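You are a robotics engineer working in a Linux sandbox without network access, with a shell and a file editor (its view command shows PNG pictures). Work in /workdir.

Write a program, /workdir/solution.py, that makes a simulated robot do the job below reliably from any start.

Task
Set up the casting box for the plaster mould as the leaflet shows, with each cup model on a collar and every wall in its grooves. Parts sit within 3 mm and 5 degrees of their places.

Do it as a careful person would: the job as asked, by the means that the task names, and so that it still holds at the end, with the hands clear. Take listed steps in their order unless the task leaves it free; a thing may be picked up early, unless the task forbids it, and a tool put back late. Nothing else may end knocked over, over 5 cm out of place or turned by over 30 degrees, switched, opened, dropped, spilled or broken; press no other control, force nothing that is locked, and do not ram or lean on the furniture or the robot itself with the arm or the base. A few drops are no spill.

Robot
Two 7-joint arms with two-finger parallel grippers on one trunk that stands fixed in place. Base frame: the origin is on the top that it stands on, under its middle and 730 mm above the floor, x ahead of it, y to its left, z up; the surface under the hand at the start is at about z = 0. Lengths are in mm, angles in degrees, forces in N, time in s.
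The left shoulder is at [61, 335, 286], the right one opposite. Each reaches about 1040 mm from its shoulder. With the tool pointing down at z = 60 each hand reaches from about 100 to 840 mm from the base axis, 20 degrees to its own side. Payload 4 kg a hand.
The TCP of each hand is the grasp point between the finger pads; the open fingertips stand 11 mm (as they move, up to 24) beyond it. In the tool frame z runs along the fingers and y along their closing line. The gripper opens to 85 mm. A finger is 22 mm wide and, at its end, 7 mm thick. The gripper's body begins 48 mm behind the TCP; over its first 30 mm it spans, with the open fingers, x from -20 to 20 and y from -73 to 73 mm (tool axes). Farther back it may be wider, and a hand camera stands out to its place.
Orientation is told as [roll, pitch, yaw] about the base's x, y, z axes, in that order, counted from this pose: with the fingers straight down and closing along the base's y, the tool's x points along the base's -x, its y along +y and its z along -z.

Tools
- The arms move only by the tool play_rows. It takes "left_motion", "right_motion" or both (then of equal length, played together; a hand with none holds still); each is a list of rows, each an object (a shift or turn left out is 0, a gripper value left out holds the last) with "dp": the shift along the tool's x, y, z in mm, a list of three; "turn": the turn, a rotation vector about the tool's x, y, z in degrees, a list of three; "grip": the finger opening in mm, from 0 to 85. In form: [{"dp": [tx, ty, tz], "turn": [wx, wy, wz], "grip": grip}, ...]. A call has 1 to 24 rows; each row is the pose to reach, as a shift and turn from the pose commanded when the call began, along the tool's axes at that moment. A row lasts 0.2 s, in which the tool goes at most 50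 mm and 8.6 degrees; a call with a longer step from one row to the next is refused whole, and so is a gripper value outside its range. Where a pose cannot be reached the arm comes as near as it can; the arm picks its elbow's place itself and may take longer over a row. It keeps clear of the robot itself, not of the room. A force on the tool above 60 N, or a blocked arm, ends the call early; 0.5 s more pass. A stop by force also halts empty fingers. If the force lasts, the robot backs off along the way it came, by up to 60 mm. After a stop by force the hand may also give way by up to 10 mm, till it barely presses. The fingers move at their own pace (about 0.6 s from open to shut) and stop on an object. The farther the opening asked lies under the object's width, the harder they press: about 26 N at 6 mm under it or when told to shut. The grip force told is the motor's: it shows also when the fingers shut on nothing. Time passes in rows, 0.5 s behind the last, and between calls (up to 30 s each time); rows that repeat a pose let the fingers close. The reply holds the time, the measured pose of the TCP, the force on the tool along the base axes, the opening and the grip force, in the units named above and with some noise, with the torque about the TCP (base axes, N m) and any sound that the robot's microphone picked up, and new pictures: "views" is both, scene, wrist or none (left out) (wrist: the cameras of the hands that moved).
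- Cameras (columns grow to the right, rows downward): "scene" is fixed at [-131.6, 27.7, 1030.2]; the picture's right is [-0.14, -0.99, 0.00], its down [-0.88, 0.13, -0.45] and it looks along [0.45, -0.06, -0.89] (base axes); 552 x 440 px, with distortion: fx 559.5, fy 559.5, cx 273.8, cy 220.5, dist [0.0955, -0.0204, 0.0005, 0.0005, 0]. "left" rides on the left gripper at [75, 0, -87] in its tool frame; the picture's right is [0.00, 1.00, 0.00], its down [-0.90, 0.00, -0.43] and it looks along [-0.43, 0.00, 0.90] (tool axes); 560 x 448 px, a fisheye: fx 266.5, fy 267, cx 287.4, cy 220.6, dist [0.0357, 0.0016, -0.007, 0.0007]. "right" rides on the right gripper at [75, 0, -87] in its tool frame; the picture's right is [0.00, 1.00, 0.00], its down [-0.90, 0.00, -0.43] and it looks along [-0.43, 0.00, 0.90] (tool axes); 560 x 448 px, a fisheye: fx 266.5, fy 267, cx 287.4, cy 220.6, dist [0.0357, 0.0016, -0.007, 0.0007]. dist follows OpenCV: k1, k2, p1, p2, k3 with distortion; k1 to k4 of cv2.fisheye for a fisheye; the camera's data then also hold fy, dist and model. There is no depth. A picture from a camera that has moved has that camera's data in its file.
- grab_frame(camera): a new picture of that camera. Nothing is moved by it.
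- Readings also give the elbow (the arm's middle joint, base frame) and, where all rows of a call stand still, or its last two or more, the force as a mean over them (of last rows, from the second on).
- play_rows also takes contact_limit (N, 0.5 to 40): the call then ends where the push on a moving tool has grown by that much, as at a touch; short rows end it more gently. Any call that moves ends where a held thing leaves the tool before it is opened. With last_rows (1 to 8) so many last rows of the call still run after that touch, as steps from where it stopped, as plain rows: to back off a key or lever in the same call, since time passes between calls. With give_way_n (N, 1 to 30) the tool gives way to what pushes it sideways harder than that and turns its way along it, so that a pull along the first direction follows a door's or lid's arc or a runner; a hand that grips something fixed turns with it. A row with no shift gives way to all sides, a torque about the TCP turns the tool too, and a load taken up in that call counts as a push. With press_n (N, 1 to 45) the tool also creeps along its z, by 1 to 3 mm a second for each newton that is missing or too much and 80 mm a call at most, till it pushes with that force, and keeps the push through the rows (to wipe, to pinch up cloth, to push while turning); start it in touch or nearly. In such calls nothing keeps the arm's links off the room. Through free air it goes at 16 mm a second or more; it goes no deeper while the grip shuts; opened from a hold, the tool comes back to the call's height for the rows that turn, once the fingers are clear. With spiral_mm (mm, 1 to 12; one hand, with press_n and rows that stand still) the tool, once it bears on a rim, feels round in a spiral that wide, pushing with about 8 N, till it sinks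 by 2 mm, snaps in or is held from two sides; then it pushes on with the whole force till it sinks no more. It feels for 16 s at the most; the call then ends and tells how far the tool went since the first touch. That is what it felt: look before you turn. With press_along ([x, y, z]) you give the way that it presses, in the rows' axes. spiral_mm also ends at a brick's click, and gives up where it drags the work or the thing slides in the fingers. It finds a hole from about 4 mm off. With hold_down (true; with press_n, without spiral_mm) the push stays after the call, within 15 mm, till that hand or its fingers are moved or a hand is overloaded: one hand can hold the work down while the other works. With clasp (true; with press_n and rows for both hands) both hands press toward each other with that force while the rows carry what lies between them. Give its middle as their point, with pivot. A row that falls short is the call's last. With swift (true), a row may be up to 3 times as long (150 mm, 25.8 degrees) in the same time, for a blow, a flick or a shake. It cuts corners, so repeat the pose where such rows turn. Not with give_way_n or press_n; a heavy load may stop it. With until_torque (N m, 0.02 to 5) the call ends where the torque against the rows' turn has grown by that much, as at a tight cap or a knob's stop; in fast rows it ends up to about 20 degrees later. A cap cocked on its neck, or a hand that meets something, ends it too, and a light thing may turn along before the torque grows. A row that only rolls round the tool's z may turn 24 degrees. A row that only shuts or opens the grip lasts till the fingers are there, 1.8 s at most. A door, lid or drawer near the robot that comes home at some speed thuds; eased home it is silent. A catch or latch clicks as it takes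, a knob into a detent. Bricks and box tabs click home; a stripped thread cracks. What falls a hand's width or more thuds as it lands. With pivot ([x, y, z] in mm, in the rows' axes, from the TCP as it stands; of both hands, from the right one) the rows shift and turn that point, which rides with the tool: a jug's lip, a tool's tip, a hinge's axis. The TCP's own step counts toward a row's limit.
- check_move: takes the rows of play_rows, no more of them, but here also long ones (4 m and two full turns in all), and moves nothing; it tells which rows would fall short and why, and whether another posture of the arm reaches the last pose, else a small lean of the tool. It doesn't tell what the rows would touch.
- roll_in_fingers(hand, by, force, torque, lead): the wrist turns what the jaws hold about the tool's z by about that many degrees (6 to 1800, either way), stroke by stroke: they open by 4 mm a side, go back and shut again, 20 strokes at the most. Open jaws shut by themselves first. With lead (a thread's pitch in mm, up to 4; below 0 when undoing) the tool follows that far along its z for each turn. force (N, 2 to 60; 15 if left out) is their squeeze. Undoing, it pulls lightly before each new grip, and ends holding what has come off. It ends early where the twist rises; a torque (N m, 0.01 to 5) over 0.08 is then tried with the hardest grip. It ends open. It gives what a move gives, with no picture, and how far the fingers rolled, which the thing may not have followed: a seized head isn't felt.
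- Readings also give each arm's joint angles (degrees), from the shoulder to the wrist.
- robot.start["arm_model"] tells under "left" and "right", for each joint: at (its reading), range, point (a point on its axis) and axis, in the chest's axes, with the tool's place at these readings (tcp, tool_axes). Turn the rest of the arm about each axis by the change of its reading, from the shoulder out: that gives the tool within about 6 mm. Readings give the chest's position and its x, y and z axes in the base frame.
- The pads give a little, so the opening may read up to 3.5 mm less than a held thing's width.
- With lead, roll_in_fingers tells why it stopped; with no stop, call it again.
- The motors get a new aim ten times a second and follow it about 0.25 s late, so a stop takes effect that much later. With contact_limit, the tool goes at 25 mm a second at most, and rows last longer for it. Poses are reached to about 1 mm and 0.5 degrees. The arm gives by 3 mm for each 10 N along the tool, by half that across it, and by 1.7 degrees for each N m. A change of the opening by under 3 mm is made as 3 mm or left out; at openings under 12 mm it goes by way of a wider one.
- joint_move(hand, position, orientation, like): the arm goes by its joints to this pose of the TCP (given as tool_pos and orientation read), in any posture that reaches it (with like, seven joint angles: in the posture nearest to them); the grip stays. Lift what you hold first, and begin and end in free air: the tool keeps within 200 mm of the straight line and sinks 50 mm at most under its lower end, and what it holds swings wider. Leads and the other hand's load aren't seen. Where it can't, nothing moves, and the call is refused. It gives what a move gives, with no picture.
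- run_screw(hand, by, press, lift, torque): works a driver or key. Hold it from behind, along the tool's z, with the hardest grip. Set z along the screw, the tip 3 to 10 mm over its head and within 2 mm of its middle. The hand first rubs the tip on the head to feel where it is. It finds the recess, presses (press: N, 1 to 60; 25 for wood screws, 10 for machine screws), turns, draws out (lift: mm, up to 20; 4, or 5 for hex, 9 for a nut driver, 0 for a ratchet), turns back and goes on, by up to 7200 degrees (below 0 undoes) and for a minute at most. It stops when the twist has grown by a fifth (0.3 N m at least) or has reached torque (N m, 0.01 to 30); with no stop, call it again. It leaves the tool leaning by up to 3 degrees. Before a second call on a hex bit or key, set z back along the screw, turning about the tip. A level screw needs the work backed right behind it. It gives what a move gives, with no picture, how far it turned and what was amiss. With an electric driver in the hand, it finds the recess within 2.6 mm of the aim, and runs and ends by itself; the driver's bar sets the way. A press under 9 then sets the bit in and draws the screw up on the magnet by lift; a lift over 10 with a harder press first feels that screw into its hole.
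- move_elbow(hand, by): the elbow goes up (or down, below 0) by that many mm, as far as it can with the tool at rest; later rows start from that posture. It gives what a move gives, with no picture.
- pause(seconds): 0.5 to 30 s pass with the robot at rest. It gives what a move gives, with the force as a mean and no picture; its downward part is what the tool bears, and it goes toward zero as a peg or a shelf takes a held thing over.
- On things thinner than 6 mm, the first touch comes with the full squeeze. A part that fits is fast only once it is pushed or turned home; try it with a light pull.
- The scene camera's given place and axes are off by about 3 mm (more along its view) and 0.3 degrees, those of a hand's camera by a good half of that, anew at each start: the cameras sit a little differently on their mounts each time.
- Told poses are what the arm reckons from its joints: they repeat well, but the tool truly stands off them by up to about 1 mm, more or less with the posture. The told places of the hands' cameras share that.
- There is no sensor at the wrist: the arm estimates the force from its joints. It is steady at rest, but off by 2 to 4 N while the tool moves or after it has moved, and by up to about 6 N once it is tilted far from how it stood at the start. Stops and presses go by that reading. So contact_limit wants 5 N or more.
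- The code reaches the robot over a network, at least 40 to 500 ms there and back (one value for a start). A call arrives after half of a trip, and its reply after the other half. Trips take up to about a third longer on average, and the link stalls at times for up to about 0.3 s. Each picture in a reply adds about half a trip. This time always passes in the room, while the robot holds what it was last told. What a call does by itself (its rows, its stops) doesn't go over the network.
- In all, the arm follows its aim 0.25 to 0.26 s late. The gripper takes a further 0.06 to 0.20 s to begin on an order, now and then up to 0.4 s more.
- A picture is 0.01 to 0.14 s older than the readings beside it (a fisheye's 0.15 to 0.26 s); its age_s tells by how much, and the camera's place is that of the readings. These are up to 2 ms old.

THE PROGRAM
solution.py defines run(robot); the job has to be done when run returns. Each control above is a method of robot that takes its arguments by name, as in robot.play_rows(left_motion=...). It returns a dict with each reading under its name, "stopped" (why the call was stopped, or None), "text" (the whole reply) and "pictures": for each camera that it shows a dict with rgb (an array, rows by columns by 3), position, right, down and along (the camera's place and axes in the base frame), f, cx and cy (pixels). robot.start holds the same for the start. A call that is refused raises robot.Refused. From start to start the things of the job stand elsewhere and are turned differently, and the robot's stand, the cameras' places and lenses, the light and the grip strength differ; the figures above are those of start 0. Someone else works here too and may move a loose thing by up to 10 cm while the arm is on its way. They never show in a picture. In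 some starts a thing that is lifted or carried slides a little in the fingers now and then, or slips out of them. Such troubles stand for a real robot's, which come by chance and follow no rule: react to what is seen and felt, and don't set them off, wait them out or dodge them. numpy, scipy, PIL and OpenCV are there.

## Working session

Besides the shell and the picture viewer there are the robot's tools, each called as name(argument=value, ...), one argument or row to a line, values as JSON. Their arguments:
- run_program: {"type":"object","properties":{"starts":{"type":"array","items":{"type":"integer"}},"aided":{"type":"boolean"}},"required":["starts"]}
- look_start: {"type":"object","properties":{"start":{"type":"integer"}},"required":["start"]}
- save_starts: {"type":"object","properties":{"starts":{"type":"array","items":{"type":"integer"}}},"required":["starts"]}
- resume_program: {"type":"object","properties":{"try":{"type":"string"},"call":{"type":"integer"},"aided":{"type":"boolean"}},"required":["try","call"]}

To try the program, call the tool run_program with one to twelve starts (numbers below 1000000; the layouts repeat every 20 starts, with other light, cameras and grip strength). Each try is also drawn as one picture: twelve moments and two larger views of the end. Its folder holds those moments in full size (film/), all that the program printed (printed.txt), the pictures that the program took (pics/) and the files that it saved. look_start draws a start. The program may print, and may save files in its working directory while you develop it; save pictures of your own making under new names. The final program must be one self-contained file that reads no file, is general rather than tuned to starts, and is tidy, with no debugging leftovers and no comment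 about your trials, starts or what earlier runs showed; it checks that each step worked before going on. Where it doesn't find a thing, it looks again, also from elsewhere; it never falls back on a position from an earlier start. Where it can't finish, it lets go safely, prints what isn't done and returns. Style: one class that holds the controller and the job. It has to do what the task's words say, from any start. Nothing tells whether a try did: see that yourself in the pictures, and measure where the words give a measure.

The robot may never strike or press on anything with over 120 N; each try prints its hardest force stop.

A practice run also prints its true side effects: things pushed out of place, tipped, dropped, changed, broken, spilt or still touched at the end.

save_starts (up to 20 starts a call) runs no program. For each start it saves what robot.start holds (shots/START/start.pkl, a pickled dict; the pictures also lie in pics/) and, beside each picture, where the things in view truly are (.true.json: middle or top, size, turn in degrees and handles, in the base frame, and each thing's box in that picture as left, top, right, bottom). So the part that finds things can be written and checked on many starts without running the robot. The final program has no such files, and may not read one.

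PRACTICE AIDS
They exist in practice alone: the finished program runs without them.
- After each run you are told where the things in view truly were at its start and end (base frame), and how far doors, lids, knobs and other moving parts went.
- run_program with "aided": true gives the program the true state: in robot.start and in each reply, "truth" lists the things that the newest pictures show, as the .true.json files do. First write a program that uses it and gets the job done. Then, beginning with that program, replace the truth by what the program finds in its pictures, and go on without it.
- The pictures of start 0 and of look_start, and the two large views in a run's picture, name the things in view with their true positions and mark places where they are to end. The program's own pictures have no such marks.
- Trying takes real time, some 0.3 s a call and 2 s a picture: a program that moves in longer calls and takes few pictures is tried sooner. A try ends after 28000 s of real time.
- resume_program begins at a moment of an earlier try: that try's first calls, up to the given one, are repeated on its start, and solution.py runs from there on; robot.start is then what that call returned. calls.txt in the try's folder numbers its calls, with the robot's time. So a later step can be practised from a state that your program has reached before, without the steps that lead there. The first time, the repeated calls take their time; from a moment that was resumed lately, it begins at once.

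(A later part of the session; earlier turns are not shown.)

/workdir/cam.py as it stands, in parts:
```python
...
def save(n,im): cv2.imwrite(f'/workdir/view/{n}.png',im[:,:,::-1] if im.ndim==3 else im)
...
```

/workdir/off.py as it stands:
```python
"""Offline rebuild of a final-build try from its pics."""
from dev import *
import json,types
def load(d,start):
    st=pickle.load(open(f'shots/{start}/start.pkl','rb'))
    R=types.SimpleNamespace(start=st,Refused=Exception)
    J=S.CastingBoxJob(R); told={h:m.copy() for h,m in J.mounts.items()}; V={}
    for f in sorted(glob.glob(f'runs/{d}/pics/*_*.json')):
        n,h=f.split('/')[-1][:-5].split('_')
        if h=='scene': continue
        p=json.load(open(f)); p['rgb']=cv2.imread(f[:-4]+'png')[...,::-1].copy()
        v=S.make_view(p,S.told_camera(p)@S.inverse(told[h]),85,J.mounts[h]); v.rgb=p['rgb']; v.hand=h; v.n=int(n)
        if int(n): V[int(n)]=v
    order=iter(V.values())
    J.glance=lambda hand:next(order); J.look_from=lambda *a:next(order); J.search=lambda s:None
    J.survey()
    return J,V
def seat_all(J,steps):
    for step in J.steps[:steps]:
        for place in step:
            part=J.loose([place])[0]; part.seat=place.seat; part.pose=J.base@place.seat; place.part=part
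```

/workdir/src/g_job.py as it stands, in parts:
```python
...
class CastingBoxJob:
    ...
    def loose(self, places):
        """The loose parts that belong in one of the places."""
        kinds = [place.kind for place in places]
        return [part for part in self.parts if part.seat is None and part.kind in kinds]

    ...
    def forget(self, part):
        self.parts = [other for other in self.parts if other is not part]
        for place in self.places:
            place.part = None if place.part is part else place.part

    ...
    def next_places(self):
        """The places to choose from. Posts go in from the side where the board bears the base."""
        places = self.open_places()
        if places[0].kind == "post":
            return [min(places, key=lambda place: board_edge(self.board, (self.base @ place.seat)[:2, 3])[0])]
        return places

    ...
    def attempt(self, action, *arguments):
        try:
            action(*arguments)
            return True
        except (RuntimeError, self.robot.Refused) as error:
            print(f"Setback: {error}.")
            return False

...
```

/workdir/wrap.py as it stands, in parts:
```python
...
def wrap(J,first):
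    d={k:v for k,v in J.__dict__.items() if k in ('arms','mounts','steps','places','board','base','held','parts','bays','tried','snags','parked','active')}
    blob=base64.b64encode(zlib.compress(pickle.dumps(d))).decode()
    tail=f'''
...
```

```bash
cd /workdir && cat wrap.py mkr346.py mk.sh; sed -n 200,246p runs/054_start350/calls.txt | tr '\n' ';'; cat devtail.py
```

```text
from dev import *
import base64,zlib
def wrap(J,first):
    d={k:v for k,v in J.__dict__.items() if k in ('arms','mounts','steps','places','board','base','held','parts','bays','tried','snags','parked','active')}
    blob=base64.b64encode(zlib.compress(pickle.dumps(d))).decode()
    tail=f'''
_BLOB="{blob}"
def _init(self,robot):
    import base64,zlib
    self.__dict__.update(_pickle.loads(zlib.decompress(base64.b64decode(_BLOB))))
    self.robot=robot; self.state=robot.start; self.detours=cycle((-45,45,0))
    self.aims={{hand:self.tool(hand) for hand in HANDS}}
    {first}
CastingBoxJob.__init__=_init
'''
    src=''.join(open(f).read() for f in sorted(glob.glob('/workdir/src/*.py')))+open('/workdir/devtail.py').read()+tail
    open('/workdir/solution.py','w').write(src); print(len(blob))
exec(open('t60.py').read().split('for n in (360,364')[0])
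from wrap import wrap
J.held.origin=part.pose; J.tried=[('left',V[356].tool)]; J.parked={'right'}; J.active='left'
if sys.argv[1]=='a': wrap(J,'self.attempt(self.insert,self.open_places()) or self.attempt(self.recover)')
else:
    J.held=None; J.parts.append(S.Record(kind='short wall',pose=J.base@place.seat,seat=None))
    wrap(J,'self.rise("left")')
if sys.argv[1]=='c':
    J.parts.pop(); J.parts.append(S.Record(kind='short wall',pose=V[388].tool@g,seat=None))
    wrap(J,'self.attempt(self.recover)')
#!/bin/bash
cd /workdir; cat src/*.py devtail.py > solution.py; python -c "import ast;ast.parse(open('solution.py').read())" && wc -l solution.py
200 542.3 s play_rows;201 544.1 s play_rows;202 545.5 s play_rows;203 547.0 s play_rows;204 548.0 s play_rows;205 550.2 s joint_move;206 551.6 s play_rows;207 560.9 s joint_move;208 561.9 s play_rows;209 571.9 s joint_move;210 572.9 s play_rows;211 612.3 s joint_move;212 612.5 s check_move;213 613.5 s play_rows;214 615.3 s play_rows;215 617.2 s play_rows;216 620.4 s play_rows;217 622.6 s play_rows;218 624.0 s play_rows;219 625.4 s play_rows;220 626.5 s play_rows;221 629.4 s joint_move;222 631.0 s play_rows;223 634.9 s play_rows;224 636.4 s play_rows;225 638.0 s play_rows;226 639.3 s play_rows;227 640.5 s play_rows;228 642.1 s joint_move;229 643.1 s play_rows;230 653.1 s joint_move;231 654.1 s play_rows;232 665.2 s joint_move;233 666.2 s play_rows;234 676.2 s joint_move;235 677.3 s play_rows;236 710.9 s joint_move;237 719.4 s joint_move;238 719.5 s check_move;239 720.5 s play_rows;240 722.5 s play_rows;241 724.6 s play_rows;242 725.8 s play_rows;243 727.6 s play_rows;244 730.5 s joint_move;245 731.5 s play_rows;246 741.6 s joint_move;

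import pickle as _pickle, time as _time, traceback as _tb
_LOG=[]; _TAG=['']
def NOTE(tag): _TAG[0]=tag
def DEBUG(*a): print(*a)
class _Recorder:
    def __init__(s,robot):
        s._r=robot; s.start=robot.start; s.Refused=robot.Refused; _LOG.append(dict(robot.start,tag='start',call=('start',{})))
    def __getattr__(s,name):
        def call(**kw):
            try: r=getattr(s._r,name)(**kw)
            except s.Refused as e:
                _LOG.append(dict(pictures={},refused=str(e),tag=_TAG[0],call=(name,kw))); raise
            _LOG.append(dict(r,tag=_TAG[0],call=(name,kw))); return r
        return call
_run=run
def run(robot):
    np.set_printoptions(precision=2,suppress=True,linewidth=200)
    t,c=_time.time(),_time.process_time()
    global print
    out=open('log.txt','w'); import builtins; _print=builtins.print
    def print(*a):
        _print(f'[{len(_LOG)-1}]',*a,file=out,flush=True)
        if str(a[0]).startswith(('Setback','WRONG','Not','All')): _print(len(_LOG)-1,_TAG[0]+':',' '.join(map(str,a)).replace('Setback: ','')[:110])
    try: _run(_Recorder(robot))
    except Exception as e: _tb.print_exc(file=out); _print('FAILED',len(_LOG)-1,_TAG[0],repr(e)[:200])
    finally:
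        out.close(); _pickle.dump(_LOG,open('log.pkl','wb'))
        _print('real',round(_time.time()-t),'cpu',round(_time.process_time()-c),'calls',len(_LOG),'pics',sum(len(l.get('pictures',{})) for l in _LOG))
```

```bash
cd /workdir && cat > mkr350.py <<'E'
from off import *
from wrap import wrap
J,V=load('054_start350',350)
seat_all(J,2)
for _ in range(3):
    place=J.next_places()[0]; part=J.loose([place])[0]; part.seat=place.seat; part.pose=J.base@place.seat; place.part=part
J.forget(J.loose(J.steps[2])[0]); J.tried=[('right',V[231].tool)]; J.parked={'left'}; J.active='right'
wrap(J,'self.attempt(self.recover)')
E
python mkr350.py
```

```text
4492
```

resume_program(
  try="054_start350",
  call=205,
)

```text
start 350: the program ran to its end; ended at 1221 s after 243 calls; force stops 0; side effects: none; picture: runs/056_start350/film.png
truly, at the start (base frame, mm): casting base middle [255.0, 20.0, 35.0], turned 28.0 degrees; model collar middle [441.0, -356.0, 19.0], turned 7.0 degrees; cup model middle [170.0, -360.0, 26.0], turned 123.0 degrees; model collar middle [226.0, -251.0, 19.0], turned -32.0 degrees; cup model middle [332.0, -374.0, 32.0], turned -4.0 degrees; corner post middle [350.0, -180.0, 68.0], turned -98.0 degrees; corner post middle [350.0, -265.0, 68.0], turned -93.0 degrees; corner post middle [435.0, -180.0, 68.0], turned 2.0 degrees; corner post middle [435.0, -265.0, 68.0], turned 7.0 degrees; long wall middle [435.0, 305.0, 66.0], turned -90.0 degrees; long wall middle [375.0, 305.0, 66.0], turned -90.0 degrees; short wall middle [315.0, 305.0, 66.0], turned -90.0 degrees; short wall middle [255.0, 305.0, 66.0], turned -90.0 degrees; tie bar middle [465.0, 125.0, 19.0], turned -92.0 degrees; tie bar middle [465.0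, -55.0, 19.0], turned -88.0 degrees; wall holder middle [345.0, 305.0, 28.0], turned -90.0 degrees
truly, at the end (base frame, mm): casting base middle [254.0, 20.0, 35.0], turned 28.0 degrees; model collar middle [291.0, 39.0, 39.0], turned 95.0 degrees; cup model middle [218.0, 1.0, 70.0], turned -164.0 degrees; model collar middle [218.0, 2.0, 37.0], turned 100.0 degrees; cup model middle [290.0, 39.0, 66.0], turned 113.0 degrees; corner post middle [312.0, 119.0, 77.0], turned -152.0 degrees; corner post middle [368.0, 13.0, 78.0], turned 118.0 degrees; corner post middle [139.0, 28.0, 73.0], turned -62.0 degrees; corner post middle [195.0, -78.0, 74.0], turned 28.0 degrees; long wall middle [225.0, 73.0, 73.0], turned -153.0 degrees; long wall middle [281.0, -32.0, 74.0], turned -152.0 degrees; short wall middle [167.0, -25.0, 71.0], turned -62.0 degrees; tie bar middle [340.0, 66.0, 124.0], turned -62.0 degrees; tie bar middle [164.0, -26.0, 121.0], turned -62.0 degrees; blue t-shirt middle [328.0, -576.0, 32.0], its own corners (two of the hem, then the upper outer ends) [[249.0, -580.0, 1.0], [321.0, -572.0, 1.0], [378.0, -674.0, 1.0], [274.0, -499.0, 1.0]], the middle of its top edge [412.0, -598.0, 5.0], 20% lying open; wall holder middle [345.0, 305.0, 28.0], turned -90.0 degrees
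15 grip post: the post has to be gripped anew.
42 grip post: the post has to be gripped anew.
243 check: All parts are in their places.
real 495 cpu 144 calls 244 pics 75
```

```bash
cd /workdir && python final.py && cp -r src src_bak_057 && cp solution.py final_candidate_5.py && diff final_candidate_4.py solution.py; awk 'length>120' solution.py | wc -l
```

```text
used once: ['class', '__init__']
1757 lines
695a696,703
> def pin_evidence(pose, sights):
>     """By how many points the sights bear out the outline of a post's pin; below 0 where they deny it."""
>     found = [find_edges(view, SHAPES["post"], pose, blockers, 3) for view, _, blockers in sights]
>     heights = carry(inverse(pose), np.vstack([edges.points for edges in found]))[:, 2]
>     agreement = matches(*steps_of(found), np.zeros(len(heights)), 1.0)[1]
>     return (agreement[heights > POST.height + 0.5] - DOUBTFUL).sum()
> 
> 
698a707
>     The ends of a fallen post look alike but for the pin; where that is hidden, it stays at the end first guessed.
706a716,719
>     senses = [found.pose[:3, 2] @ guesses[0][0][:3, 2] for found in fits]
>     if kind == "post" and min(senses) < 0:
>         merits = [pin_evidence(found.pose, sights) + 10 * found.support + sense for found, sense in zip(fits, senses)]
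>         best.pose = fits[np.argmax(merits)].pose
0
```

run_program(
  starts=[355,356,357,358,359,360,361,362],
)

```text
start 355: the program ran to its end; ended at 3395 s after 617 calls; force stops 0; side effects: none; picture: runs/057_start355/film.png
truly, at the start (base frame, mm): casting base middle [220.0, 72.0, 36.0], turned -109.0 degrees; model collar middle [222.0, -122.0, 19.0], turned -5.0 degrees; cup model middle [144.0, -326.0, 33.0], turned -115.0 degrees; model collar middle [210.0, -220.0, 19.0], turned -90.0 degrees; cup model middle [393.0, -322.0, 32.0], turned -100.0 degrees; corner post middle [300.0, -130.0, 68.0], turned -98.0 degrees; corner post middle [300.0, -215.0, 68.0], turned -93.0 degrees; corner post middle [385.0, -130.0, 68.0], turned 2.0 degrees; corner post middle [385.0, -215.0, 68.0], turned 7.0 degrees; long wall middle [385.0, 355.0, 66.0], turned -90.0 degrees; long wall middle [325.0, 355.0, 66.0], turned -90.0 degrees; short wall middle [265.0, 355.0, 66.0], turned -90.0 degrees; short wall middle [205.0, 355.0, 66.0], turned -90.0 degrees; tie bar middle [415.0, 175.0, 19.0], turned -92.0 degrees; tie bar middle [415.0, -5.0, 19.0], turned -88.0 degrees; blue t-shirt middle [278.0, -526.0, 32.0], its own corners (two of the hem, then the upper outer ends) [[199.0, -530.0, 1.0], [271.0, -522.0, 1.0], [327.0, -624.0, 1.0], [223.0, -449.0, 1.0]], the middle of its top edge [362.0, -548.0, 5.0], 20% lying open
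truly, at the end (base frame, mm): casting base middle [220.0, 72.0, 36.0], turned -109.0 degrees; model collar middle [234.0, 111.0, 39.0], turned 35.0 degrees; cup model middle [234.0, 111.0, 72.0], turned -149.0 degrees; model collar middle [206.0, 34.0, 39.0], turned -109.0 degrees; cup model middle [207.0, 33.0, 66.0], turned -119.0 degrees; corner post middle [309.0, 145.0, 77.0], turned 161.0 degrees; corner post middle [245.0, -40.0, 77.0], turned 71.0 degrees; corner post middle [132.0, -1.0, 77.0], turned -19.0 degrees; corner post middle [196.0, 184.0, 77.0], turned -109.0 degrees; long wall middle [277.0, 53.0, 74.0], turned 71.0 degrees; long wall middle [164.0, 91.0, 74.0], turned -109.0 degrees; short wall middle [253.0, 164.0, 74.0], turned 161.0 degrees; short wall middle [188.0, -20.0, 74.0], turned 161.0 degrees; tie bar middle [413.0, 175.0, 24.0], turned -93.0 degrees; tie bar middle [253.0, 166.0, 124.0], turned -20.0 degrees; blue t-shirt middle [278.0, -526.0, 32.0], its own corners (two of the hem, then the upper outer ends) [[199.0, -530.0, 1.0], [271.0, -522.0, 1.0], [327.0, -624.0, 1.0], [223.0, -449.0, 1.0]], the middle of its top edge [362.0, -548.0, 5.0], 20% lying open
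Setback: it found no way there; nothing moved.
Setback: the tie bar has slipped out of the fingers.
Setback: no tie bar is to be seen.
Setback: the tie bar has moved.
Setback: no tie bar is to be seen.
Setback: no tie bar is to be had.
Setback: the tie bar is not where it was.
Setback: no tie bar is to be seen.
Setback: no tie bar is to be had.
Setback: a tie bar is not where it was.
Setback: no tie bar is to be seen.
Not done: tie bar.

start 356: the program ran to its end; ended at 885 s after 361 calls; force stops 0; side effects: none; picture: runs/057_start356/film.png
truly, at the start (base frame, mm): casting base middle [254.0, -81.0, 35.0], turned 24.0 degrees; model collar middle [260.0, -280.0, 19.0], turned -90.0 degrees; cup model middle [235.0, -483.0, 38.0], turned -44.0 degrees; model collar middle [242.0, -367.0, 19.0], turned -177.0 degrees; cup model middle [435.0, -429.0, 32.0], turned 74.0 degrees; corner post middle [350.0, -280.0, 68.0], turned -98.0 degrees; corner post middle [350.0, -365.0, 68.0], turned -93.0 degrees; corner post middle [435.0, -280.0, 68.0], turned 2.0 degrees; corner post middle [435.0, -365.0, 68.0], turned 7.0 degrees; long wall middle [435.0, 205.0, 66.0], turned -90.0 degrees; long wall middle [375.0, 205.0, 66.0], turned -90.0 degrees; short wall middle [315.0, 205.0, 66.0], turned -90.0 degrees; short wall middle [255.0, 205.0, 66.0], turned -90.0 degrees; tie bar middle [465.0, 25.0, 19.0], turned -92.0 degrees; tie bar middle [465.0, -155.0, 19.0], turned -88.0 degrees; mould board middle [360.0, -85.0, 6.0], turned -90.0 degrees
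truly, at the end (base frame, mm): casting base middle [253.0, -81.0, 35.0], turned 24.0 degrees; model collar middle [216.0, -97.0, 37.0], turned -66.0 degrees; cup model middle [216.0, -97.0, 70.0], turned 43.0 degrees; model collar middle [291.0, -64.0, 39.0], turned -93.0 degrees; cup model middle [290.0, -65.0, 66.0], turned 158.0 degrees; corner post middle [366.0, -97.0, 77.0], turned 113.0 degrees; corner post middle [318.0, 13.0, 77.0], turned -156.0 degrees; corner post middle [187.0, -175.0, 74.0], turned 24.0 degrees; corner post middle [139.0, -65.0, 73.0], turned -66.0 degrees; long wall middle [229.0, -26.0, 73.0], turned -157.0 degrees; long wall middle [277.0, -136.0, 74.0], turned -156.0 degrees; short wall middle [342.0, -42.0, 75.0], turned -66.0 degrees; short wall middle [163.0, -119.0, 71.0], turned -67.0 degrees; tie bar middle [160.0, -120.0, 121.0], turned -67.0 degrees; tie bar middle [343.0, -41.0, 124.0], turned 114.0 degrees; blue t-shirt middle [328.0, -676.0, 32.0], its own corners (two of the hem, then the upper outer ends) [[249.0, -680.0, 1.0], [321.0, -672.0, 1.0], [378.0, -774.0, 1.0], [274.0, -599.0, 1.0]], the middle of its top edge [412.0, -698.0, 5.0], 20% lying open
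All parts are in their places.

start 357: the program ran to its end; ended at 955 s after 382 calls; force stops 0; side effects: none; picture: runs/057_start357/film.png
truly, at the start (base frame, mm): casting base middle [310.0, 15.0, 36.0], turned 104.0 degrees; model collar middle [265.0, -201.0, 19.0], turned 88.0 degrees; cup model middle [192.0, -375.0, 33.0], turned 180.0 degrees; model collar middle [218.0, -294.0, 19.0], turned -149.0 degrees; cup model middle [371.0, -349.0, 32.0], turned -73.0 degrees; corner post middle [349.0, -194.0, 68.0], turned -98.0 degrees; corner post middle [349.0, -279.0, 68.0], turned -93.0 degrees; corner post middle [434.0, -194.0, 68.0], turned 2.0 degrees; corner post middle [434.0, -279.0, 68.0], turned 7.0 degrees; long wall middle [437.0, 291.0, 66.0], turned -90.0 degrees; long wall middle [377.0, 291.0, 66.0], turned -90.0 degrees; short wall middle [317.0, 291.0, 66.0], turned -90.0 degrees; short wall middle [257.0, 292.0, 66.0], turned -90.0 degrees; tie bar middle [466.0, 111.0, 19.0], turned -92.0 degrees; tie bar middle [465.0, -69.0, 19.0], turned -88.0 degrees; wall holder middle [347.0, 291.0, 28.0], turned -90.0 degrees
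truly, at the end (base frame, mm): casting base middle [310.0, 15.0, 36.0], turned 104.0 degrees; model collar middle [301.0, 55.0, 39.0], turned 100.0 degrees; cup model middle [321.0, -24.0, 72.0], turned -46.0 degrees; model collar middle [321.0, -25.0, 39.0], turned -150.0 degrees; cup model middle [301.0, 55.0, 66.0], turned 76.0 degrees; corner post middle [392.0, -65.0, 77.0], turned 104.0 degrees; corner post middle [345.0, 125.0, 77.0], turned -166.0 degrees; corner post middle [228.0, 95.0, 77.0], turned -76.0 degrees; corner post middle [276.0, -95.0, 77.0], turned 14.0 degrees; long wall middle [368.0, 30.0, 74.0], turned -76.0 degrees; long wall middle [252.0, 0.0, 74.0], turned -76.0 degrees; short wall middle [287.0, 110.0, 74.0], turned 14.0 degrees; short wall middle [335.0, -80.0, 74.0], turned 14.0 degrees; tie bar middle [334.0, -82.0, 124.0], turned -166.0 degrees; tie bar middle [286.0, 113.0, 124.0], turned 14.0 degrees; blue t-shirt middle [328.0, -576.0, 32.0], its own corners (two of the hem, then the upper outer ends) [[249.0, -580.0, 1.0], [321.0, -572.0, 1.0], [378.0, -674.0, 1.0], [274.0, -499.0, 1.0]], the middle of its top edge [412.0, -598.0, 5.0], 20% lying open
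Setback: the tie bar has slipped out of the fingers.
All parts are in their places.

start 358: the program ran to its end; ended at 853 s after 366 calls; force stops 0; side effects: none; picture: runs/057_start358/film.png
truly, at the start (base frame, mm): casting base middle [267.0, 51.0, 36.0], turned -47.0 degrees; model collar middle [264.0, -179.0, 19.0], turned -78.0 degrees; cup model middle [316.0, -358.0, 38.0], turned -19.0 degrees; model collar middle [201.0, -260.0, 16.0], turned -176.0 degrees; cup model middle [392.0, -351.0, 32.0], turned 38.0 degrees; corner post middle [348.0, -166.0, 68.0], turned -97.0 degrees; corner post middle [349.0, -251.0, 68.0], turned -92.0 degrees; corner post middle [433.0, -165.0, 68.0], turned 3.0 degrees; corner post middle [434.0, -250.0, 68.0], turned 8.0 degrees; long wall middle [429.0, 320.0, 66.0], turned -89.0 degrees; long wall middle [369.0, 319.0, 66.0], turned -89.0 degrees; short wall middle [309.0, 319.0, 66.0], turned -89.0 degrees; short wall middle [249.0, 318.0, 66.0], turned -89.0 degrees; tie bar middle [461.0, 140.0, 19.0], turned -91.0 degrees; tie bar middle [447.0, -61.0, 19.0], turned 90.0 degrees; wall holder middle [339.0, 319.0, 28.0], turned -89.0 degrees
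truly, at the end (base frame, mm): casting base middle [267.0, 51.0, 36.0], turned -47.0 degrees; model collar middle [240.0, 81.0, 39.0], turned -171.0 degrees; cup model middle [240.0, 81.0, 72.0], turned 68.0 degrees; model collar middle [295.0, 21.0, 39.0], turned -119.0 degrees; cup model middle [295.0, 20.0, 66.0], turned 155.0 degrees; corner post middle [290.0, -62.0, 77.0], turned 43.0 degrees; corner post middle [378.0, 20.0, 77.0], turned 133.0 degrees; corner post middle [157.0, 83.0, 77.0], turned -47.0 degrees; corner post middle [245.0, 163.0, 77.0], turned -138.0 degrees; long wall middle [312.0, 92.0, 74.0], turned -47.0 degrees; long wall middle [224.0, 10.0, 74.0], turned -47.0 degrees; short wall middle [335.0, -20.0, 74.0], turned -137.0 degrees; short wall middle [201.0, 123.0, 74.0], turned 43.0 degrees; tie bar middle [335.0, -22.0, 124.0], turned 43.0 degrees; tie bar middle [200.0, 124.0, 124.0], turned 43.0 degrees; blue t-shirt middle [328.0, -576.0, 32.0], its own corners (two of the hem, then the upper outer ends) [[249.0, -580.0, 1.0], [321.0, -572.0, 1.0], [378.0, -674.0, 1.0], [274.0, -499.0, 1.0]], the middle of its top edge [412.0, -598.0, 5.0], 20% lying open
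All parts are in their places.

start 359: the program ran to its end; ended at 934 s after 385 calls; force stops 0; side effects: none; picture: runs/057_start359/film.png
truly, at the start (base frame, mm): casting base middle [320.0, 15.0, 36.0], turned -90.0 degrees; model collar middle [260.0, -180.0, 19.0], turned -90.0 degrees; cup model middle [174.0, -277.0, 26.0], turned 23.0 degrees; model collar middle [175.0, -359.0, 7.0], turned 2.0 degrees; cup model middle [448.0, -318.0, 32.0], turned 179.0 degrees; corner post middle [350.0, -180.0, 68.0], turned -98.0 degrees; corner post middle [350.0, -265.0, 68.0], turned -93.0 degrees; corner post middle [435.0, -180.0, 68.0], turned 2.0 degrees; corner post middle [435.0, -265.0, 68.0], turned 7.0 degrees; long wall middle [435.0, 305.0, 66.0], turned -90.0 degrees; long wall middle [375.0, 305.0, 66.0], turned -90.0 degrees; short wall middle [315.0, 305.0, 66.0], turned -90.0 degrees; short wall middle [255.0, 305.0, 66.0], turned -90.0 degrees; tie bar middle [465.0, 125.0, 19.0], turned -92.0 degrees; tie bar middle [447.0, -57.0, 19.0], turned 95.0 degrees; wall holder middle [345.0, 305.0, 28.0], turned -90.0 degrees
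truly, at the end (base frame, mm): casting base middle [320.0, 15.0, 36.0], turned -90.0 degrees; model collar middle [320.0, 56.0, 39.0], turned -60.0 degrees; cup model middle [320.0, 56.0, 72.0], turned 68.0 degrees; model collar middle [320.0, -26.0, 39.0], turned 110.0 degrees; cup model middle [320.0, -26.0, 66.0], turned 164.0 degrees; corner post middle [380.0, 113.0, 77.0], turned 180.0 degrees; corner post middle [380.0, -83.0, 77.0], turned 90.0 degrees; corner post middle [260.0, 113.0, 77.0], turned -90.0 degrees; corner post middle [260.0, -83.0, 77.0], turned 0.0 degrees; long wall middle [380.0, 14.0, 74.0], turned -90.0 degrees; long wall middle [260.0, 15.0, 74.0], turned -90.0 degrees; short wall middle [320.0, -83.0, 74.0], turned 180.0 degrees; short wall middle [321.0, 113.0, 74.0], turned 0.0 degrees; tie bar middle [321.0, -86.0, 124.0], turned 180.0 degrees; tie bar middle [321.0, 115.0, 124.0], turned 0.0 degrees; blue t-shirt middle [328.0, -576.0, 32.0], its own corners (two of the hem, then the upper outer ends) [[249.0, -580.0, 1.0], [321.0, -572.0, 1.0], [378.0, -674.0, 1.0], [274.0, -499.0, 1.0]], the middle of its top edge [412.0, -598.0, 5.0], 20% lying open
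Setback: the short wall has slipped out of the fingers.
All parts are in their places.

start 360: the program ran to its end; ended at 831 s after 362 calls; force stops 0; side effects: none; picture: runs/057_start360/film.png
truly, at the start (base frame, mm): casting base middle [248.0, -34.0, 35.0], turned -6.0 degrees; model collar middle [281.0, -218.0, 19.0], turned 13.0 degrees; cup model middle [283.0, -420.0, 38.0], turned -70.0 degrees; model collar middle [155.0, -293.0, 7.0], turned -102.0 degrees; cup model middle [350.0, -405.0, 32.0], turned -90.0 degrees; corner post middle [350.0, -230.0, 68.0], turned -98.0 degrees; corner post middle [350.0, -315.0, 68.0], turned -93.0 degrees; corner post middle [435.0, -230.0, 68.0], turned 2.0 degrees; corner post middle [435.0, -315.0, 68.0], turned 7.0 degrees; long wall middle [435.0, 255.0, 66.0], turned -90.0 degrees; long wall middle [375.0, 255.0, 66.0], turned -90.0 degrees; short wall middle [315.0, 255.0, 66.0], turned -90.0 degrees; short wall middle [255.0, 255.0, 66.0], turned -90.0 degrees; tie bar middle [465.0, 75.0, 19.0], turned -92.0 degrees; tie bar middle [492.0, -130.0, 19.0], turned -83.0 degrees; wall holder middle [345.0, 255.0, 28.0], turned -90.0 degrees
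truly, at the end (base frame, mm): casting base middle [248.0, -34.0, 35.0], turned -6.0 degrees; model collar middle [289.0, -38.0, 38.0], turned -38.0 degrees; cup model middle [206.0, -29.0, 69.0], turned 14.0 degrees; model collar middle [207.0, -29.0, 37.0], turned -93.0 degrees; cup model middle [288.0, -38.0, 65.0], turned 9.0 degrees; corner post middle [350.0, 16.0, 77.0], turned 174.0 degrees; corner post middle [338.0, -104.0, 76.0], turned 84.0 degrees; corner post middle [143.0, -83.0, 73.0], turned -6.0 degrees; corner post middle [156.0, 36.0, 74.0], turned -96.0 degrees; long wall middle [252.0, 26.0, 73.0], turned 174.0 degrees; long wall middle [240.0, -94.0, 73.0], turned 174.0 degrees; short wall middle [344.0, -44.0, 74.0], turned -96.0 degrees; short wall middle [149.0, -24.0, 71.0], turned -96.0 degrees; tie bar middle [147.0, -24.0, 121.0], turned -96.0 degrees; tie bar middle [345.0, -44.0, 124.0], turned -96.0 degrees; blue t-shirt middle [328.0, -626.0, 32.0], its own corners (two of the hem, then the upper outer ends) [[249.0, -630.0, 1.0], [321.0, -622.0, 1.0], [378.0, -724.0, 1.0], [274.0, -549.0, 1.0]], the middle of its top edge [412.0, -648.0, 5.0], 20% lying open
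All parts are in their places.

start 361: the program ran to its end; ended at 946 s after 362 calls; force stops 0; side effects: none; picture: runs/057_start361/film.png
truly, at the start (base frame, mm): casting base middle [246.0, -15.0, 35.0], turned -17.0 degrees; model collar middle [271.0, -202.0, 19.0], turned -84.0 degrees; cup model middle [175.0, -371.0, 26.0], turned -54.0 degrees; model collar middle [282.0, -292.0, 19.0], turned -151.0 degrees; cup model middle [418.0, -416.0, 32.0], turned 40.0 degrees; corner post middle [350.0, -230.0, 68.0], turned -98.0 degrees; corner post middle [350.0, -315.0, 68.0], turned -93.0 degrees; corner post middle [435.0, -230.0, 68.0], turned 2.0 degrees; corner post middle [435.0, -315.0, 68.0], turned 7.0 degrees; long wall middle [435.0, 255.0, 66.0], turned -90.0 degrees; long wall middle [375.0, 255.0, 66.0], turned -90.0 degrees; short wall middle [315.0, 255.0, 66.0], turned -90.0 degrees; short wall middle [255.0, 255.0, 66.0], turned -90.0 degrees; tie bar middle [465.0, 75.0, 19.0], turned -92.0 degrees; tie bar middle [478.0, -117.0, 19.0], turned -93.0 degrees; mould board middle [360.0, -35.0, 6.0], turned -90.0 degrees
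truly, at the end (base frame, mm): casting base middle [245.0, -15.0, 35.0], turned -17.0 degrees; model collar middle [206.0, -3.0, 37.0], turned -41.0 degrees; cup model middle [205.0, -3.0, 69.0], turned 49.0 degrees; model collar middle [285.0, -27.0, 38.0], turned -137.0 degrees; cup model middle [284.0, -27.0, 65.0], turned 53.0 degrees; corner post middle [356.0, 14.0, 77.0], turned 163.0 degrees; corner post middle [321.0, -101.0, 77.0], turned 73.0 degrees; corner post middle [134.0, -43.0, 73.0], turned -17.0 degrees; corner post middle [169.0, 71.0, 74.0], turned -107.0 degrees; long wall middle [262.0, 42.0, 73.0], turned -17.0 degrees; long wall middle [227.0, -72.0, 73.0], turned 163.0 degrees; short wall middle [339.0, -43.0, 75.0], turned -107.0 degrees; short wall middle [151.0, 14.0, 71.0], turned -107.0 degrees; tie bar middle [339.0, -44.0, 124.0], turned 73.0 degrees; tie bar middle [148.0, 15.0, 121.0], turned -107.0 degrees; blue t-shirt middle [328.0, -626.0, 32.0], its own corners (two of the hem, then the upper outer ends) [[249.0, -630.0, 1.0], [321.0, -622.0, 1.0], [377.0, -724.0, 1.0], [273.0, -549.0, 1.0]], the middle of its top edge [412.0, -648.0, 5.0], 20% lying open
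All parts are in their places.

start 362: the program ran to its end; ended at 1022 s after 372 calls; force stops 0; side effects: none; picture: runs/057_start362/film.png
truly, at the start (base frame, mm): casting base middle [320.0, 65.0, 36.0], turned -90.0 degrees; model collar middle [260.0, -130.0, 19.0], turned -90.0 degrees; cup model middle [230.0, -336.0, 38.0], turned 0.0 degrees; model collar middle [202.0, -214.0, 17.0], turned -155.0 degrees; cup model middle [323.0, -311.0, 32.0], turned -18.0 degrees; corner post middle [350.0, -130.0, 68.0], turned -98.0 degrees; corner post middle [350.0, -215.0, 68.0], turned -93.0 degrees; corner post middle [435.0, -130.0, 68.0], turned 2.0 degrees; corner post middle [435.0, -215.0, 68.0], turned 7.0 degrees; long wall middle [435.0, 355.0, 66.0], turned -90.0 degrees; long wall middle [375.0, 355.0, 66.0], turned -90.0 degrees; short wall middle [315.0, 355.0, 66.0], turned -90.0 degrees; short wall middle [255.0, 355.0, 66.0], turned -90.0 degrees; tie bar middle [465.0, 175.0, 19.0], turned -92.0 degrees; tie bar middle [486.0, -87.0, 19.0], turned -99.0 degrees; mould board middle [360.0, 65.0, 6.0], turned -90.0 degrees
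truly, at the end (base frame, mm): casting base middle [320.0, 65.0, 36.0], turned -90.0 degrees; model collar middle [320.0, 106.0, 39.0], turned -105.0 degrees; cup model middle [319.0, 106.0, 72.0], turned 105.0 degrees; model collar middle [320.0, 25.0, 39.0], turned -126.0 degrees; cup model middle [320.0, 25.0, 66.0], turned 42.0 degrees; corner post middle [380.0, -33.0, 77.0], turned 90.0 degrees; corner post middle [380.0, 163.0, 77.0], turned 180.0 degrees; corner post middle [260.0, -33.0, 77.0], turned 0.0 degrees; corner post middle [260.0, 163.0, 77.0], turned -90.0 degrees; long wall middle [260.0, 65.0, 74.0], turned -90.0 degrees; long wall middle [380.0, 65.0, 74.0], turned 90.0 degrees; short wall middle [320.0, -33.0, 74.0], turned 180.0 degrees; short wall middle [319.0, 163.0, 74.0], turned 180.0 degrees; tie bar middle [320.0, -35.0, 124.0], turned 0.0 degrees; tie bar middle [319.0, 165.0, 124.0], turned 180.0 degrees; blue t-shirt middle [328.0, -526.0, 32.0], its own corners (two of the hem, then the upper outer ends) [[249.0, -530.0, 1.0], [321.0, -522.0, 1.0], [377.0, -624.0, 1.0], [273.0, -449.0, 1.0]], the middle of its top edge [412.0, -548.0, 5.0], 20% lying open
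All parts are in their places.
```

```bash
cd /workdir; ls runs/057_start355/pics | grep png | tr '\n' ' ' | sed 's/.png//g' | cut -c900-; grep -n "def bar_shape" -A14 src/b_shapes.py; grep -n "^BAR" -A1 src/b_shapes.py; sed -n 1,98p src/d_search.py
```

```text
4_left 336_left 341_left 345_left 346_left 356_left 358_left 361_left 365_left 366_left 368_left 372_left 376_left 377_left 388_left 392_left 393_left 395_left 399_left 406_left 407_left 417_left 419_left 421_left 425_left 426_left 428_left 435_left 437_left 440_left 442_left 444_left 447_left 453_right 461_left 463_left 469_right 471_right 474_right 476_right 479_right 480_right 482_right 487_right 490_right 491_right 497_right 502_left 504_left 507_left 508_left 514_left 516_left 518_left 520_left 522_left 525_left 530_right 535_left 538_left 542_right 544_right 547_right 549_right 551_right 554_right 557_right 559_right 561_right 563_right 566_right 568_right 570_right 572_right 577_left 578_left 584_left 586_left 588_left 590_left 592_left 594_left 600_right 605_left 607_left 612_right 614_right 616_right 618_right 621_right 623_right 626_right 628_right 630_right 632_right 635_right 637_right 639_right 641_right 646_left 648_left 650_left 653_left 655_left 657_left 659_left 664_right 669_left 672_left 676_right 678_right 680_right 682_right 
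132:def bar_shape():
133-    end = ((BAR.end, 0), (BAR.end, BAR.height))
134-    x = BAR.hole_x - np.sqrt(BAR.end ** 2 - BAR.half ** 2)
135-    edges = [line((-x, y, z), (x, y, z), 3) for y in (-BAR.half, BAR.half) for z in (0, BAR.height)]
136-    for side in (-BAR.hole_x, BAR.hole_x):
137-        rims = np.vstack([circle(BAR.end, z, 36, side) for z in (0, BAR.height)])
138-        edges += [rims[np.abs(rims[:, 0]) > x + 1], circle(BAR.hole, BAR.height, 20, side)]
139-    solids = [box((-x, x), (-BAR.half, BAR.half), (0, BAR.height))]
140-    return shape(solids + [revolved(end, side) for side in (-BAR.hole_x, BAR.hole_x)], edges, (0.77, 0.13), 180)
141-
142-
143-SHAPES = {"board": board_shape(), "base": base_shape(), "collar": collar_shape(),
144-          "red cup": cup_shape(RED_PROFILE, (0.45, 0.26)), "grey cup": cup_shape(GREY_PROFILE, (-0.03, -0.07)),
145-          "post": post_shape(), "long wall": wall_shape(WALL.long, 0.1), "short wall": wall_shape(WALL.short, 0.18),
146-          "tie bar": bar_shape()}
12:BAR = Record(hole_x=62.0, hole=4.5, end=11.5, height=13.0, half=8.0)
13-RED_PROFILE = ((23.9, 0), (23.8, 16), (23.2, 24), (21.8, 32), (19.4, 40), (15.5, 47), (13.1, 48), (12.3, 51))


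# ---------------------------------------------------------------- searching the table

CELL = 2.0
GRID = np.stack(np.meshgrid(np.arange(30, 600, CELL), np.arange(-640, 640, CELL), indexing="ij"), -1)
CERTAIN = 0.7
CONVINCING = 0.5
DOUBTFUL = 0.4
TWO_OUTLINES = 140
LOOSELY = (4, 4, 4, 4, 4, 3)
TIGHTLY = (0.7, 0.5, 0.7, 0.1, 0.4, 0.1)


def open_field(view):
    """The part of a picture that the hand's own jaws leave free."""
    field = np.ones(view.size[::-1], np.float32)
    for body in hand_shape(round(view.opening)).jaws:
        pixels = project(view, carry(view.tool, skin(body, 10.0)))[0]
        cv2.fillConvexPoly(field, cv2.convexHull(pixels.round().astype(np.int32)), 0.0)
    return cv2.erode(field, np.ones((11, 11), np.uint8))


def level_map(view, z):
    """A picture laid flat on the level z: its edges as doubled angles, its tints, and how well it sees each cell."""
    if view.field is None:
        view.field = open_field(view)
    points = np.dstack([GRID, np.full(GRID.shape[:2], z)])
    pixels, seen = project(view, points)
    rays = camera_of(view)[:3, 3] - points
    sharpness = (rays[..., 2] / np.linalg.norm(rays, axis=2)) ** 4
    channels = cv2.GaussianBlur(sample(cv2.GaussianBlur(view.channels, (0, 0), 0.8), pixels), (0, 0), 0.6)
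    dx, dy = np.gradient(channels, axis=(0, 1))
    xx, xy, yy = (dx * dx).sum(axis=2), (dx * dy).sum(axis=2), (dy * dy).sum(axis=2)
    edges = np.dstack([xx - yy, 2 * xy]) / (xx + yy + (1.0 + 0.025 * channels[..., 0]) ** 2)[..., None]
    return edges, sample(view.tints, pixels), (seen * sample(view.field, pixels) * sharpness).astype(np.float32)


def edge_map(views, z, form):
    """The edges on the level z that border on a shape's tint, as the mean over the views."""
    total, weight = 0.0, 0.03
    for view in views:
        edges, tints, clarity = level_map(view, z)
        likeness = np.exp(-((tints - form.tint) ** 2).sum(axis=2) / form.leeway ** 2).astype(np.float32)
        total = total + edges * (cv2.dilate(likeness, np.ones((5, 5), np.uint8)) * clarity)[..., None]
        weight = weight + clarity
    return total / weight[..., None]


def stencil(samples, half):
    """Samples of level edges, drawn as the doubled angles of their normals."""
    layers = np.zeros((2 * half + 1, 2 * half + 1, 2), np.float32)
    doubled = -np.column_stack([samples[:, 3] ** 2 - samples[:, 4] ** 2, 2 * samples[:, 3] * samples[:, 4]])
    cells = samples[:, :2] / CELL + half
    for corner in product((0, 1), repeat=2):
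        index = np.floor(cells).astype(int) + corner
        np.add.at(layers, tuple(index.T), doubled * (1 - np.abs(cells - index)).prod(axis=1)[:, None])
    return layers


def proposals(form, rest, views, floor, allowed, count, headings=None):
    """The poses of a rest on a floor, in the allowed cells, at which the views best show its girth."""
    girth = rest.girth
    half = int(np.linalg.norm(girth[:, :2], axis=1).max() / CELL) + 2
    maps = {z: edge_map(views, floor + z, form) for z in np.unique(girth[:, 2])}
    if headings is None:
        headings = np.arange(0, rest.period or 1, np.degrees(1.8 / half))
    scores, yaws = np.zeros(GRID.shape[:2]), np.zeros(GRID.shape[:2])
    for heading in headings:
        samples = np.hstack([carry(turn(z=heading), girth[:, :3]), carry(turn(z=heading), girth[:, 3:])])
        stencils = {z: stencil(samples[girth[:, 2] == z], half) for z in maps}
        score = sum(cv2.filter2D(maps[z][..., k], -1, stencils[z][..., k], borderType=cv2.BORDER_CONSTANT)
                    for z in maps for k in (0, 1)) * allowed / len(samples)
        yaws[score > scores] = heading
        scores = np.maximum(scores, score)
    poses = []
    while len(poses) < count and scores.max() > 0.08:
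        cell = np.unravel_index(scores.argmax(), scores.shape)
        poses.append(shift(*GRID[cell], floor) @ turn(z=yaws[cell]) @ rest.pose)
        scores[np.linalg.norm(GRID - GRID[cell], axis=2) < 20] = 0
    return poses


def find_board(views):
    form = SHAPES["board"]
    for pose in proposals(form, form.upright, views, 0.0, True, 1, np.arange(81, 99.1, 0.75)):
        return pose
    raise RuntimeError("the board is not to be seen")


def board_edge(board, points):
    """How far points lie beyond the board's nearest edge, and the way out over that edge."""
    local = (points - board[:2, 3]) @ board[:2, :2]
    beyond = np.abs(local) - (BOARD.length / 2, BOARD.width / 2)
    nearest = beyond == beyond.max(axis=-1, keepdims=True)
    return beyond.max(axis=-1), unit(nearest * np.sign(local)) @ board[:2, :2].T
```

View /workdir/runs/057_start355/film.png

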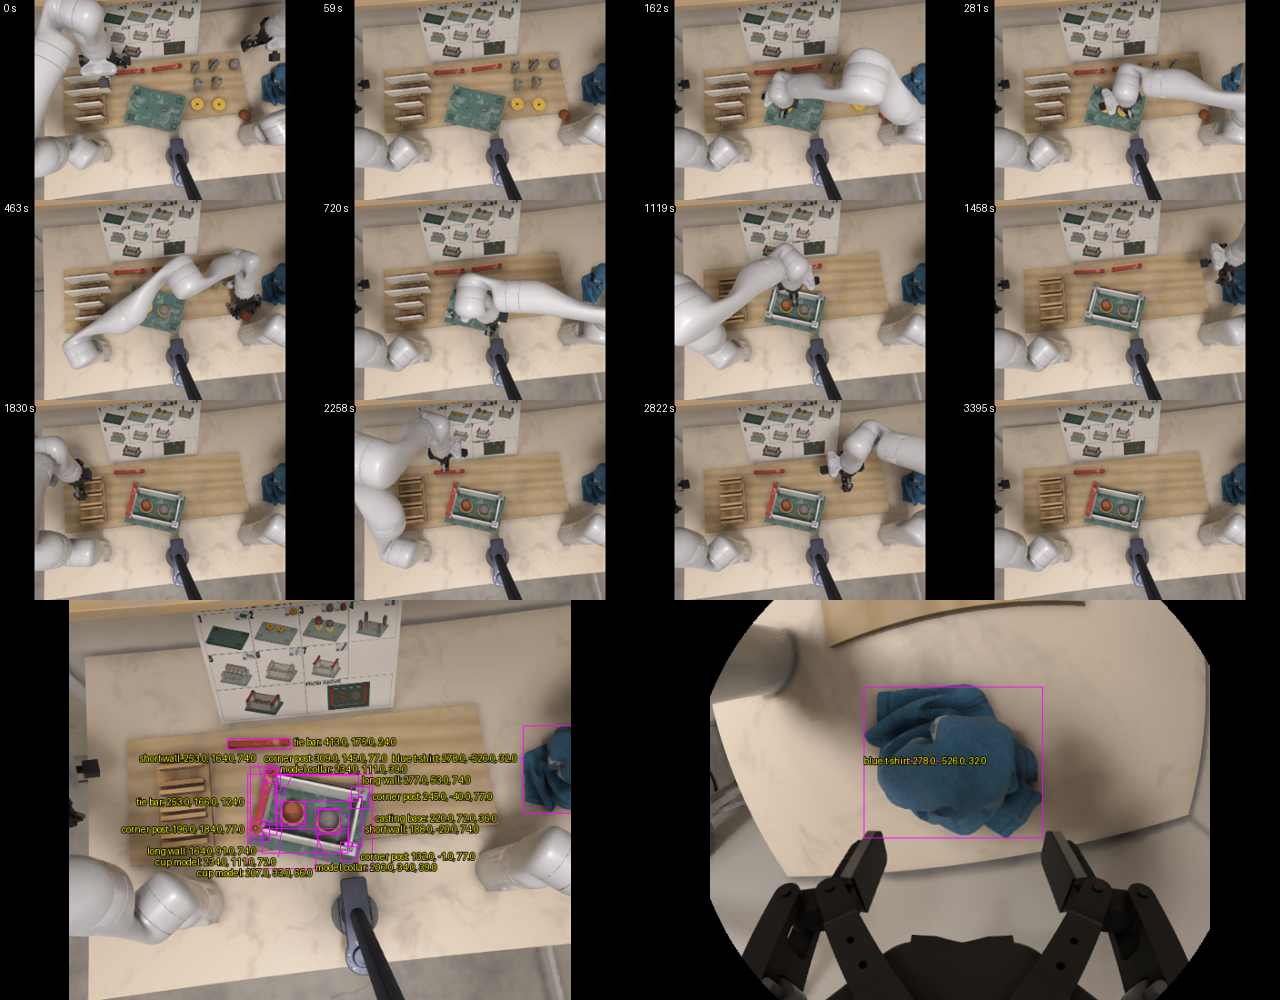

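save_starts(
  starts=[355],
)

```text
shots/355: start.pkl, pics/000_scene.true.json, pics/000_right.true.json, pics/000_left.true.json
```

```bash
cd /workdir && python - <<'E'
from PIL import Image, ImageDraw
import glob
ns=[425,426,428,435,437,440,502,507,508,514,577,578]
W,H=420,336
im=Image.new('RGB',(W*4,H*3))
for i,n in enumerate(ns):
    p=Image.open(glob.glob(f'runs/057_start355/pics/{n:03d}_*.png')[0]).convert('RGB').resize((W,H))
    ImageDraw.Draw(p).text((4,4),str(n),fill=(255,255,0))
    im.paste(p,((i%4)*W,(i//4)*H))
im.save('view/a.png')
E
sed -n 1,54p src/b_shapes.py; sed -n 44,110p src/f_plan.py
```

```text
# ---------------------------------------------------------------- the parts and the hand

BOARD = Record(length=840.0, width=300.0, top=12.0)
BASE = Record(length=250.0, width=174.0, top=20.0, floor=9.0, socket=27.3, socket_x=97.4, socket_y=59.5,
              pin_x=41.0, pin_radius=4.85, pin_top=48.0)
COLLAR = Record(radius=28.0, height=14.0, hole=5.3)
POST = Record(half=13.0, height=97.0, chamfer=2.0, groove=5.0, groove_depth=7.0, pin=-2.0, pin_radius=4.0,
              pin_top=111.0)
WALL = Record(long=182.0, short=106.0, thickness=6.0, height=84.0)
HOLDER = Record(floor=12.0, bay=((-62, 62), (-30, 30), (-12, 21)))
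BAR = Record(hole_x=62.0, hole=4.5, end=11.5, height=13.0, half=8.0)
RED_PROFILE = ((23.9, 0), (23.8, 16), (23.2, 24), (21.8, 32), (19.4, 40), (15.5, 47), (13.1, 48), (12.3, 51))
GREY_PROFILE = ((24, 0), (23.8, 16), (23.3, 22), (20.8, 28), (17.8, 33), (12.3, 36), (9, 37), (8.9, 40))


def line(start, end, spacing):
    """Samples of a straight edge, as rows of place and direction; its very ends are left out."""
    start, end = np.array(start, float), np.array(end, float)
    length = np.linalg.norm(end - start)
    trim = min(1.5, length / 3) / length
    shares = np.linspace(trim, 1 - trim, max(2, round(length / spacing)))[:, None]
    return np.hstack([start + shares * (end - start), np.tile((end - start) / length, (len(shares), 1))])


def loop(corners, z, spacing):
    return np.vstack([line((*a, z), (*b, z), spacing) for a, b in zip(corners, corners[1:] + corners[:1])])


def rectangle(half_x, half_y, x=0.0, y=0.0):
    return [(x - half_x, y - half_y), (x + half_x, y - half_y), (x + half_x, y + half_y), (x - half_x, y + half_y)]


def circle(radius, z, count, x=0.0, y=0.0):
    angles = np.linspace(0, 2 * np.pi, count, endpoint=False)
    cos, sin = np.cos(angles), np.sin(angles)
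    return np.column_stack([x + radius * cos, y + radius * sin, z + 0 * cos, -sin, cos, 0 * cos])


def uprights(corners, low, high, spacing):
    return np.vstack([line((*corner, low), (*corner, high), spacing) for corner in corners])


def flank(profile, spacing, x=0.0, y=0.0):
    """Samples of a turned surface, as rows of axis x, axis y, radius, height and the normal's two parts."""
    rows = []
    for (r0, z0), (r1, z1) in zip(profile, profile[1:]):
        length = np.hypot(r1 - r0, z1 - z0)
        count = max(1, round(length / spacing))
        rows += [(x, y, r0 + share * (r1 - r0), z0 + share * (z1 - z0), (z1 - z0) / length, (r0 - r1) / length)
                 for share in (np.arange(count) + 0.5) / count]
    return np.array(rows)



def make_places():
    """The places on the base, step by step as the leaflet has them."""
    x, y, collar_top, post_top = BASE.socket_x, BASE.socket_y, BASE.top + COLLAR.height, BASE.floor + POST.height
    corners = [make_place("post", shift(a * x, b * y, BASE.floor) @ turn(z=yaw), BASE.top - BASE.floor, (0,))
               for a, b, yaw in ((-1, -1, 0), (1, -1, 90), (1, 1, 180), (-1, 1, 270))]
    sides = [(shift(y=-y), corners[:2]), (shift(y=y), corners[2:])]
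    ends = [(shift(x=x) @ turn(z=90), corners[1:3]), (shift(x=-x) @ turn(z=90), corners[::3])]
    pins = [shift(a * BASE.pin_x) for a in (-1, 1)]
    collars = [make_place("collar", pin @ shift(z=BASE.top), BASE.pin_top - BASE.top, ALL_ROUND) for pin in pins]
    cups = [make_place(kind, pin @ shift(z=collar_top), BASE.pin_top - collar_top, ALL_ROUND)
            for kind, pin in zip(("red cup", "grey cup"), pins)]
    walls = [[make_place(kind, seat @ shift(z=BASE.top), post_top - BASE.top, (0, 180), posts) for seat, posts in spans]
             for kind, spans in (("long wall", sides), ("short wall", ends))]
    bars = [make_place("tie bar", shift(np.sign(seat[0, 3]) * -POST.pin, 0, post_top) @ seat,
                       POST.pin_top - POST.height, (0, 180), posts) for seat, posts in ends]
    return [collars, cups, corners, *walls, bars]


def stands_for(kind, board, base, blockers):
    """Places on clear spots of the board: first those to stand a part up, then those to lay it down handier."""
    form = SHAPES[kind]
    if "wall" not in kind:
        yield [make_place(kind, inverse(base) @ spot, 0, range(0, 360, 45))
               for spot in clear_spots(board, blockers, 45)]
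    if form.fallen:
        yield [make_place(kind, inverse(base) @ spot @ turn(z=yaw) @ form.fallen.pose, 0,
                          range(0, 360, form.period or 15))
               for spot in clear_spots(board, blockers, form.solids[0].radius + 12) for yaw in (90, -90)]


def seat_of(place):
    """A place's seat on the base, moved along with the tops of its posts as they were last seen to stand."""
    if not place.posts:
        return place.seat
    top = (0, 0, POST.height)
    due, seen = (np.array([carry(inverse(place.seat) @ pose, top) for pose in poses]) for poses in
                 ([post.seat for post in place.posts], [post.seen for post in place.posts]))
    x, y, _ = (seen - due).mean(axis=0)
    return place.seat @ shift(x, y) @ turn(z=np.degrees(np.diff(seen[:, 1] - due[:, 1])[0] / np.diff(due[:, 0])[0]))


def is_home(place, seat):
    """Whether a part's seat on the base is its place. Sockets, grooves and pins leave it no room to turn there."""
    relative, middle = inverse(place.seat) @ seat, SHAPES[place.kind].middle
    return np.linalg.norm(carry(relative, middle) - middle) < 4 and tilt_of(relative) < 5


def squared(grip, planned):
    """A part's pose in the tool frame once the pads have shut on it: they centre it and turn it to their faces."""
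    x, _, z, _, pitch, _ = step_between(np.eye(4), grip @ inverse(planned))
    return shift(x, 0, z) @ turn(y=pitch) @ planned
```

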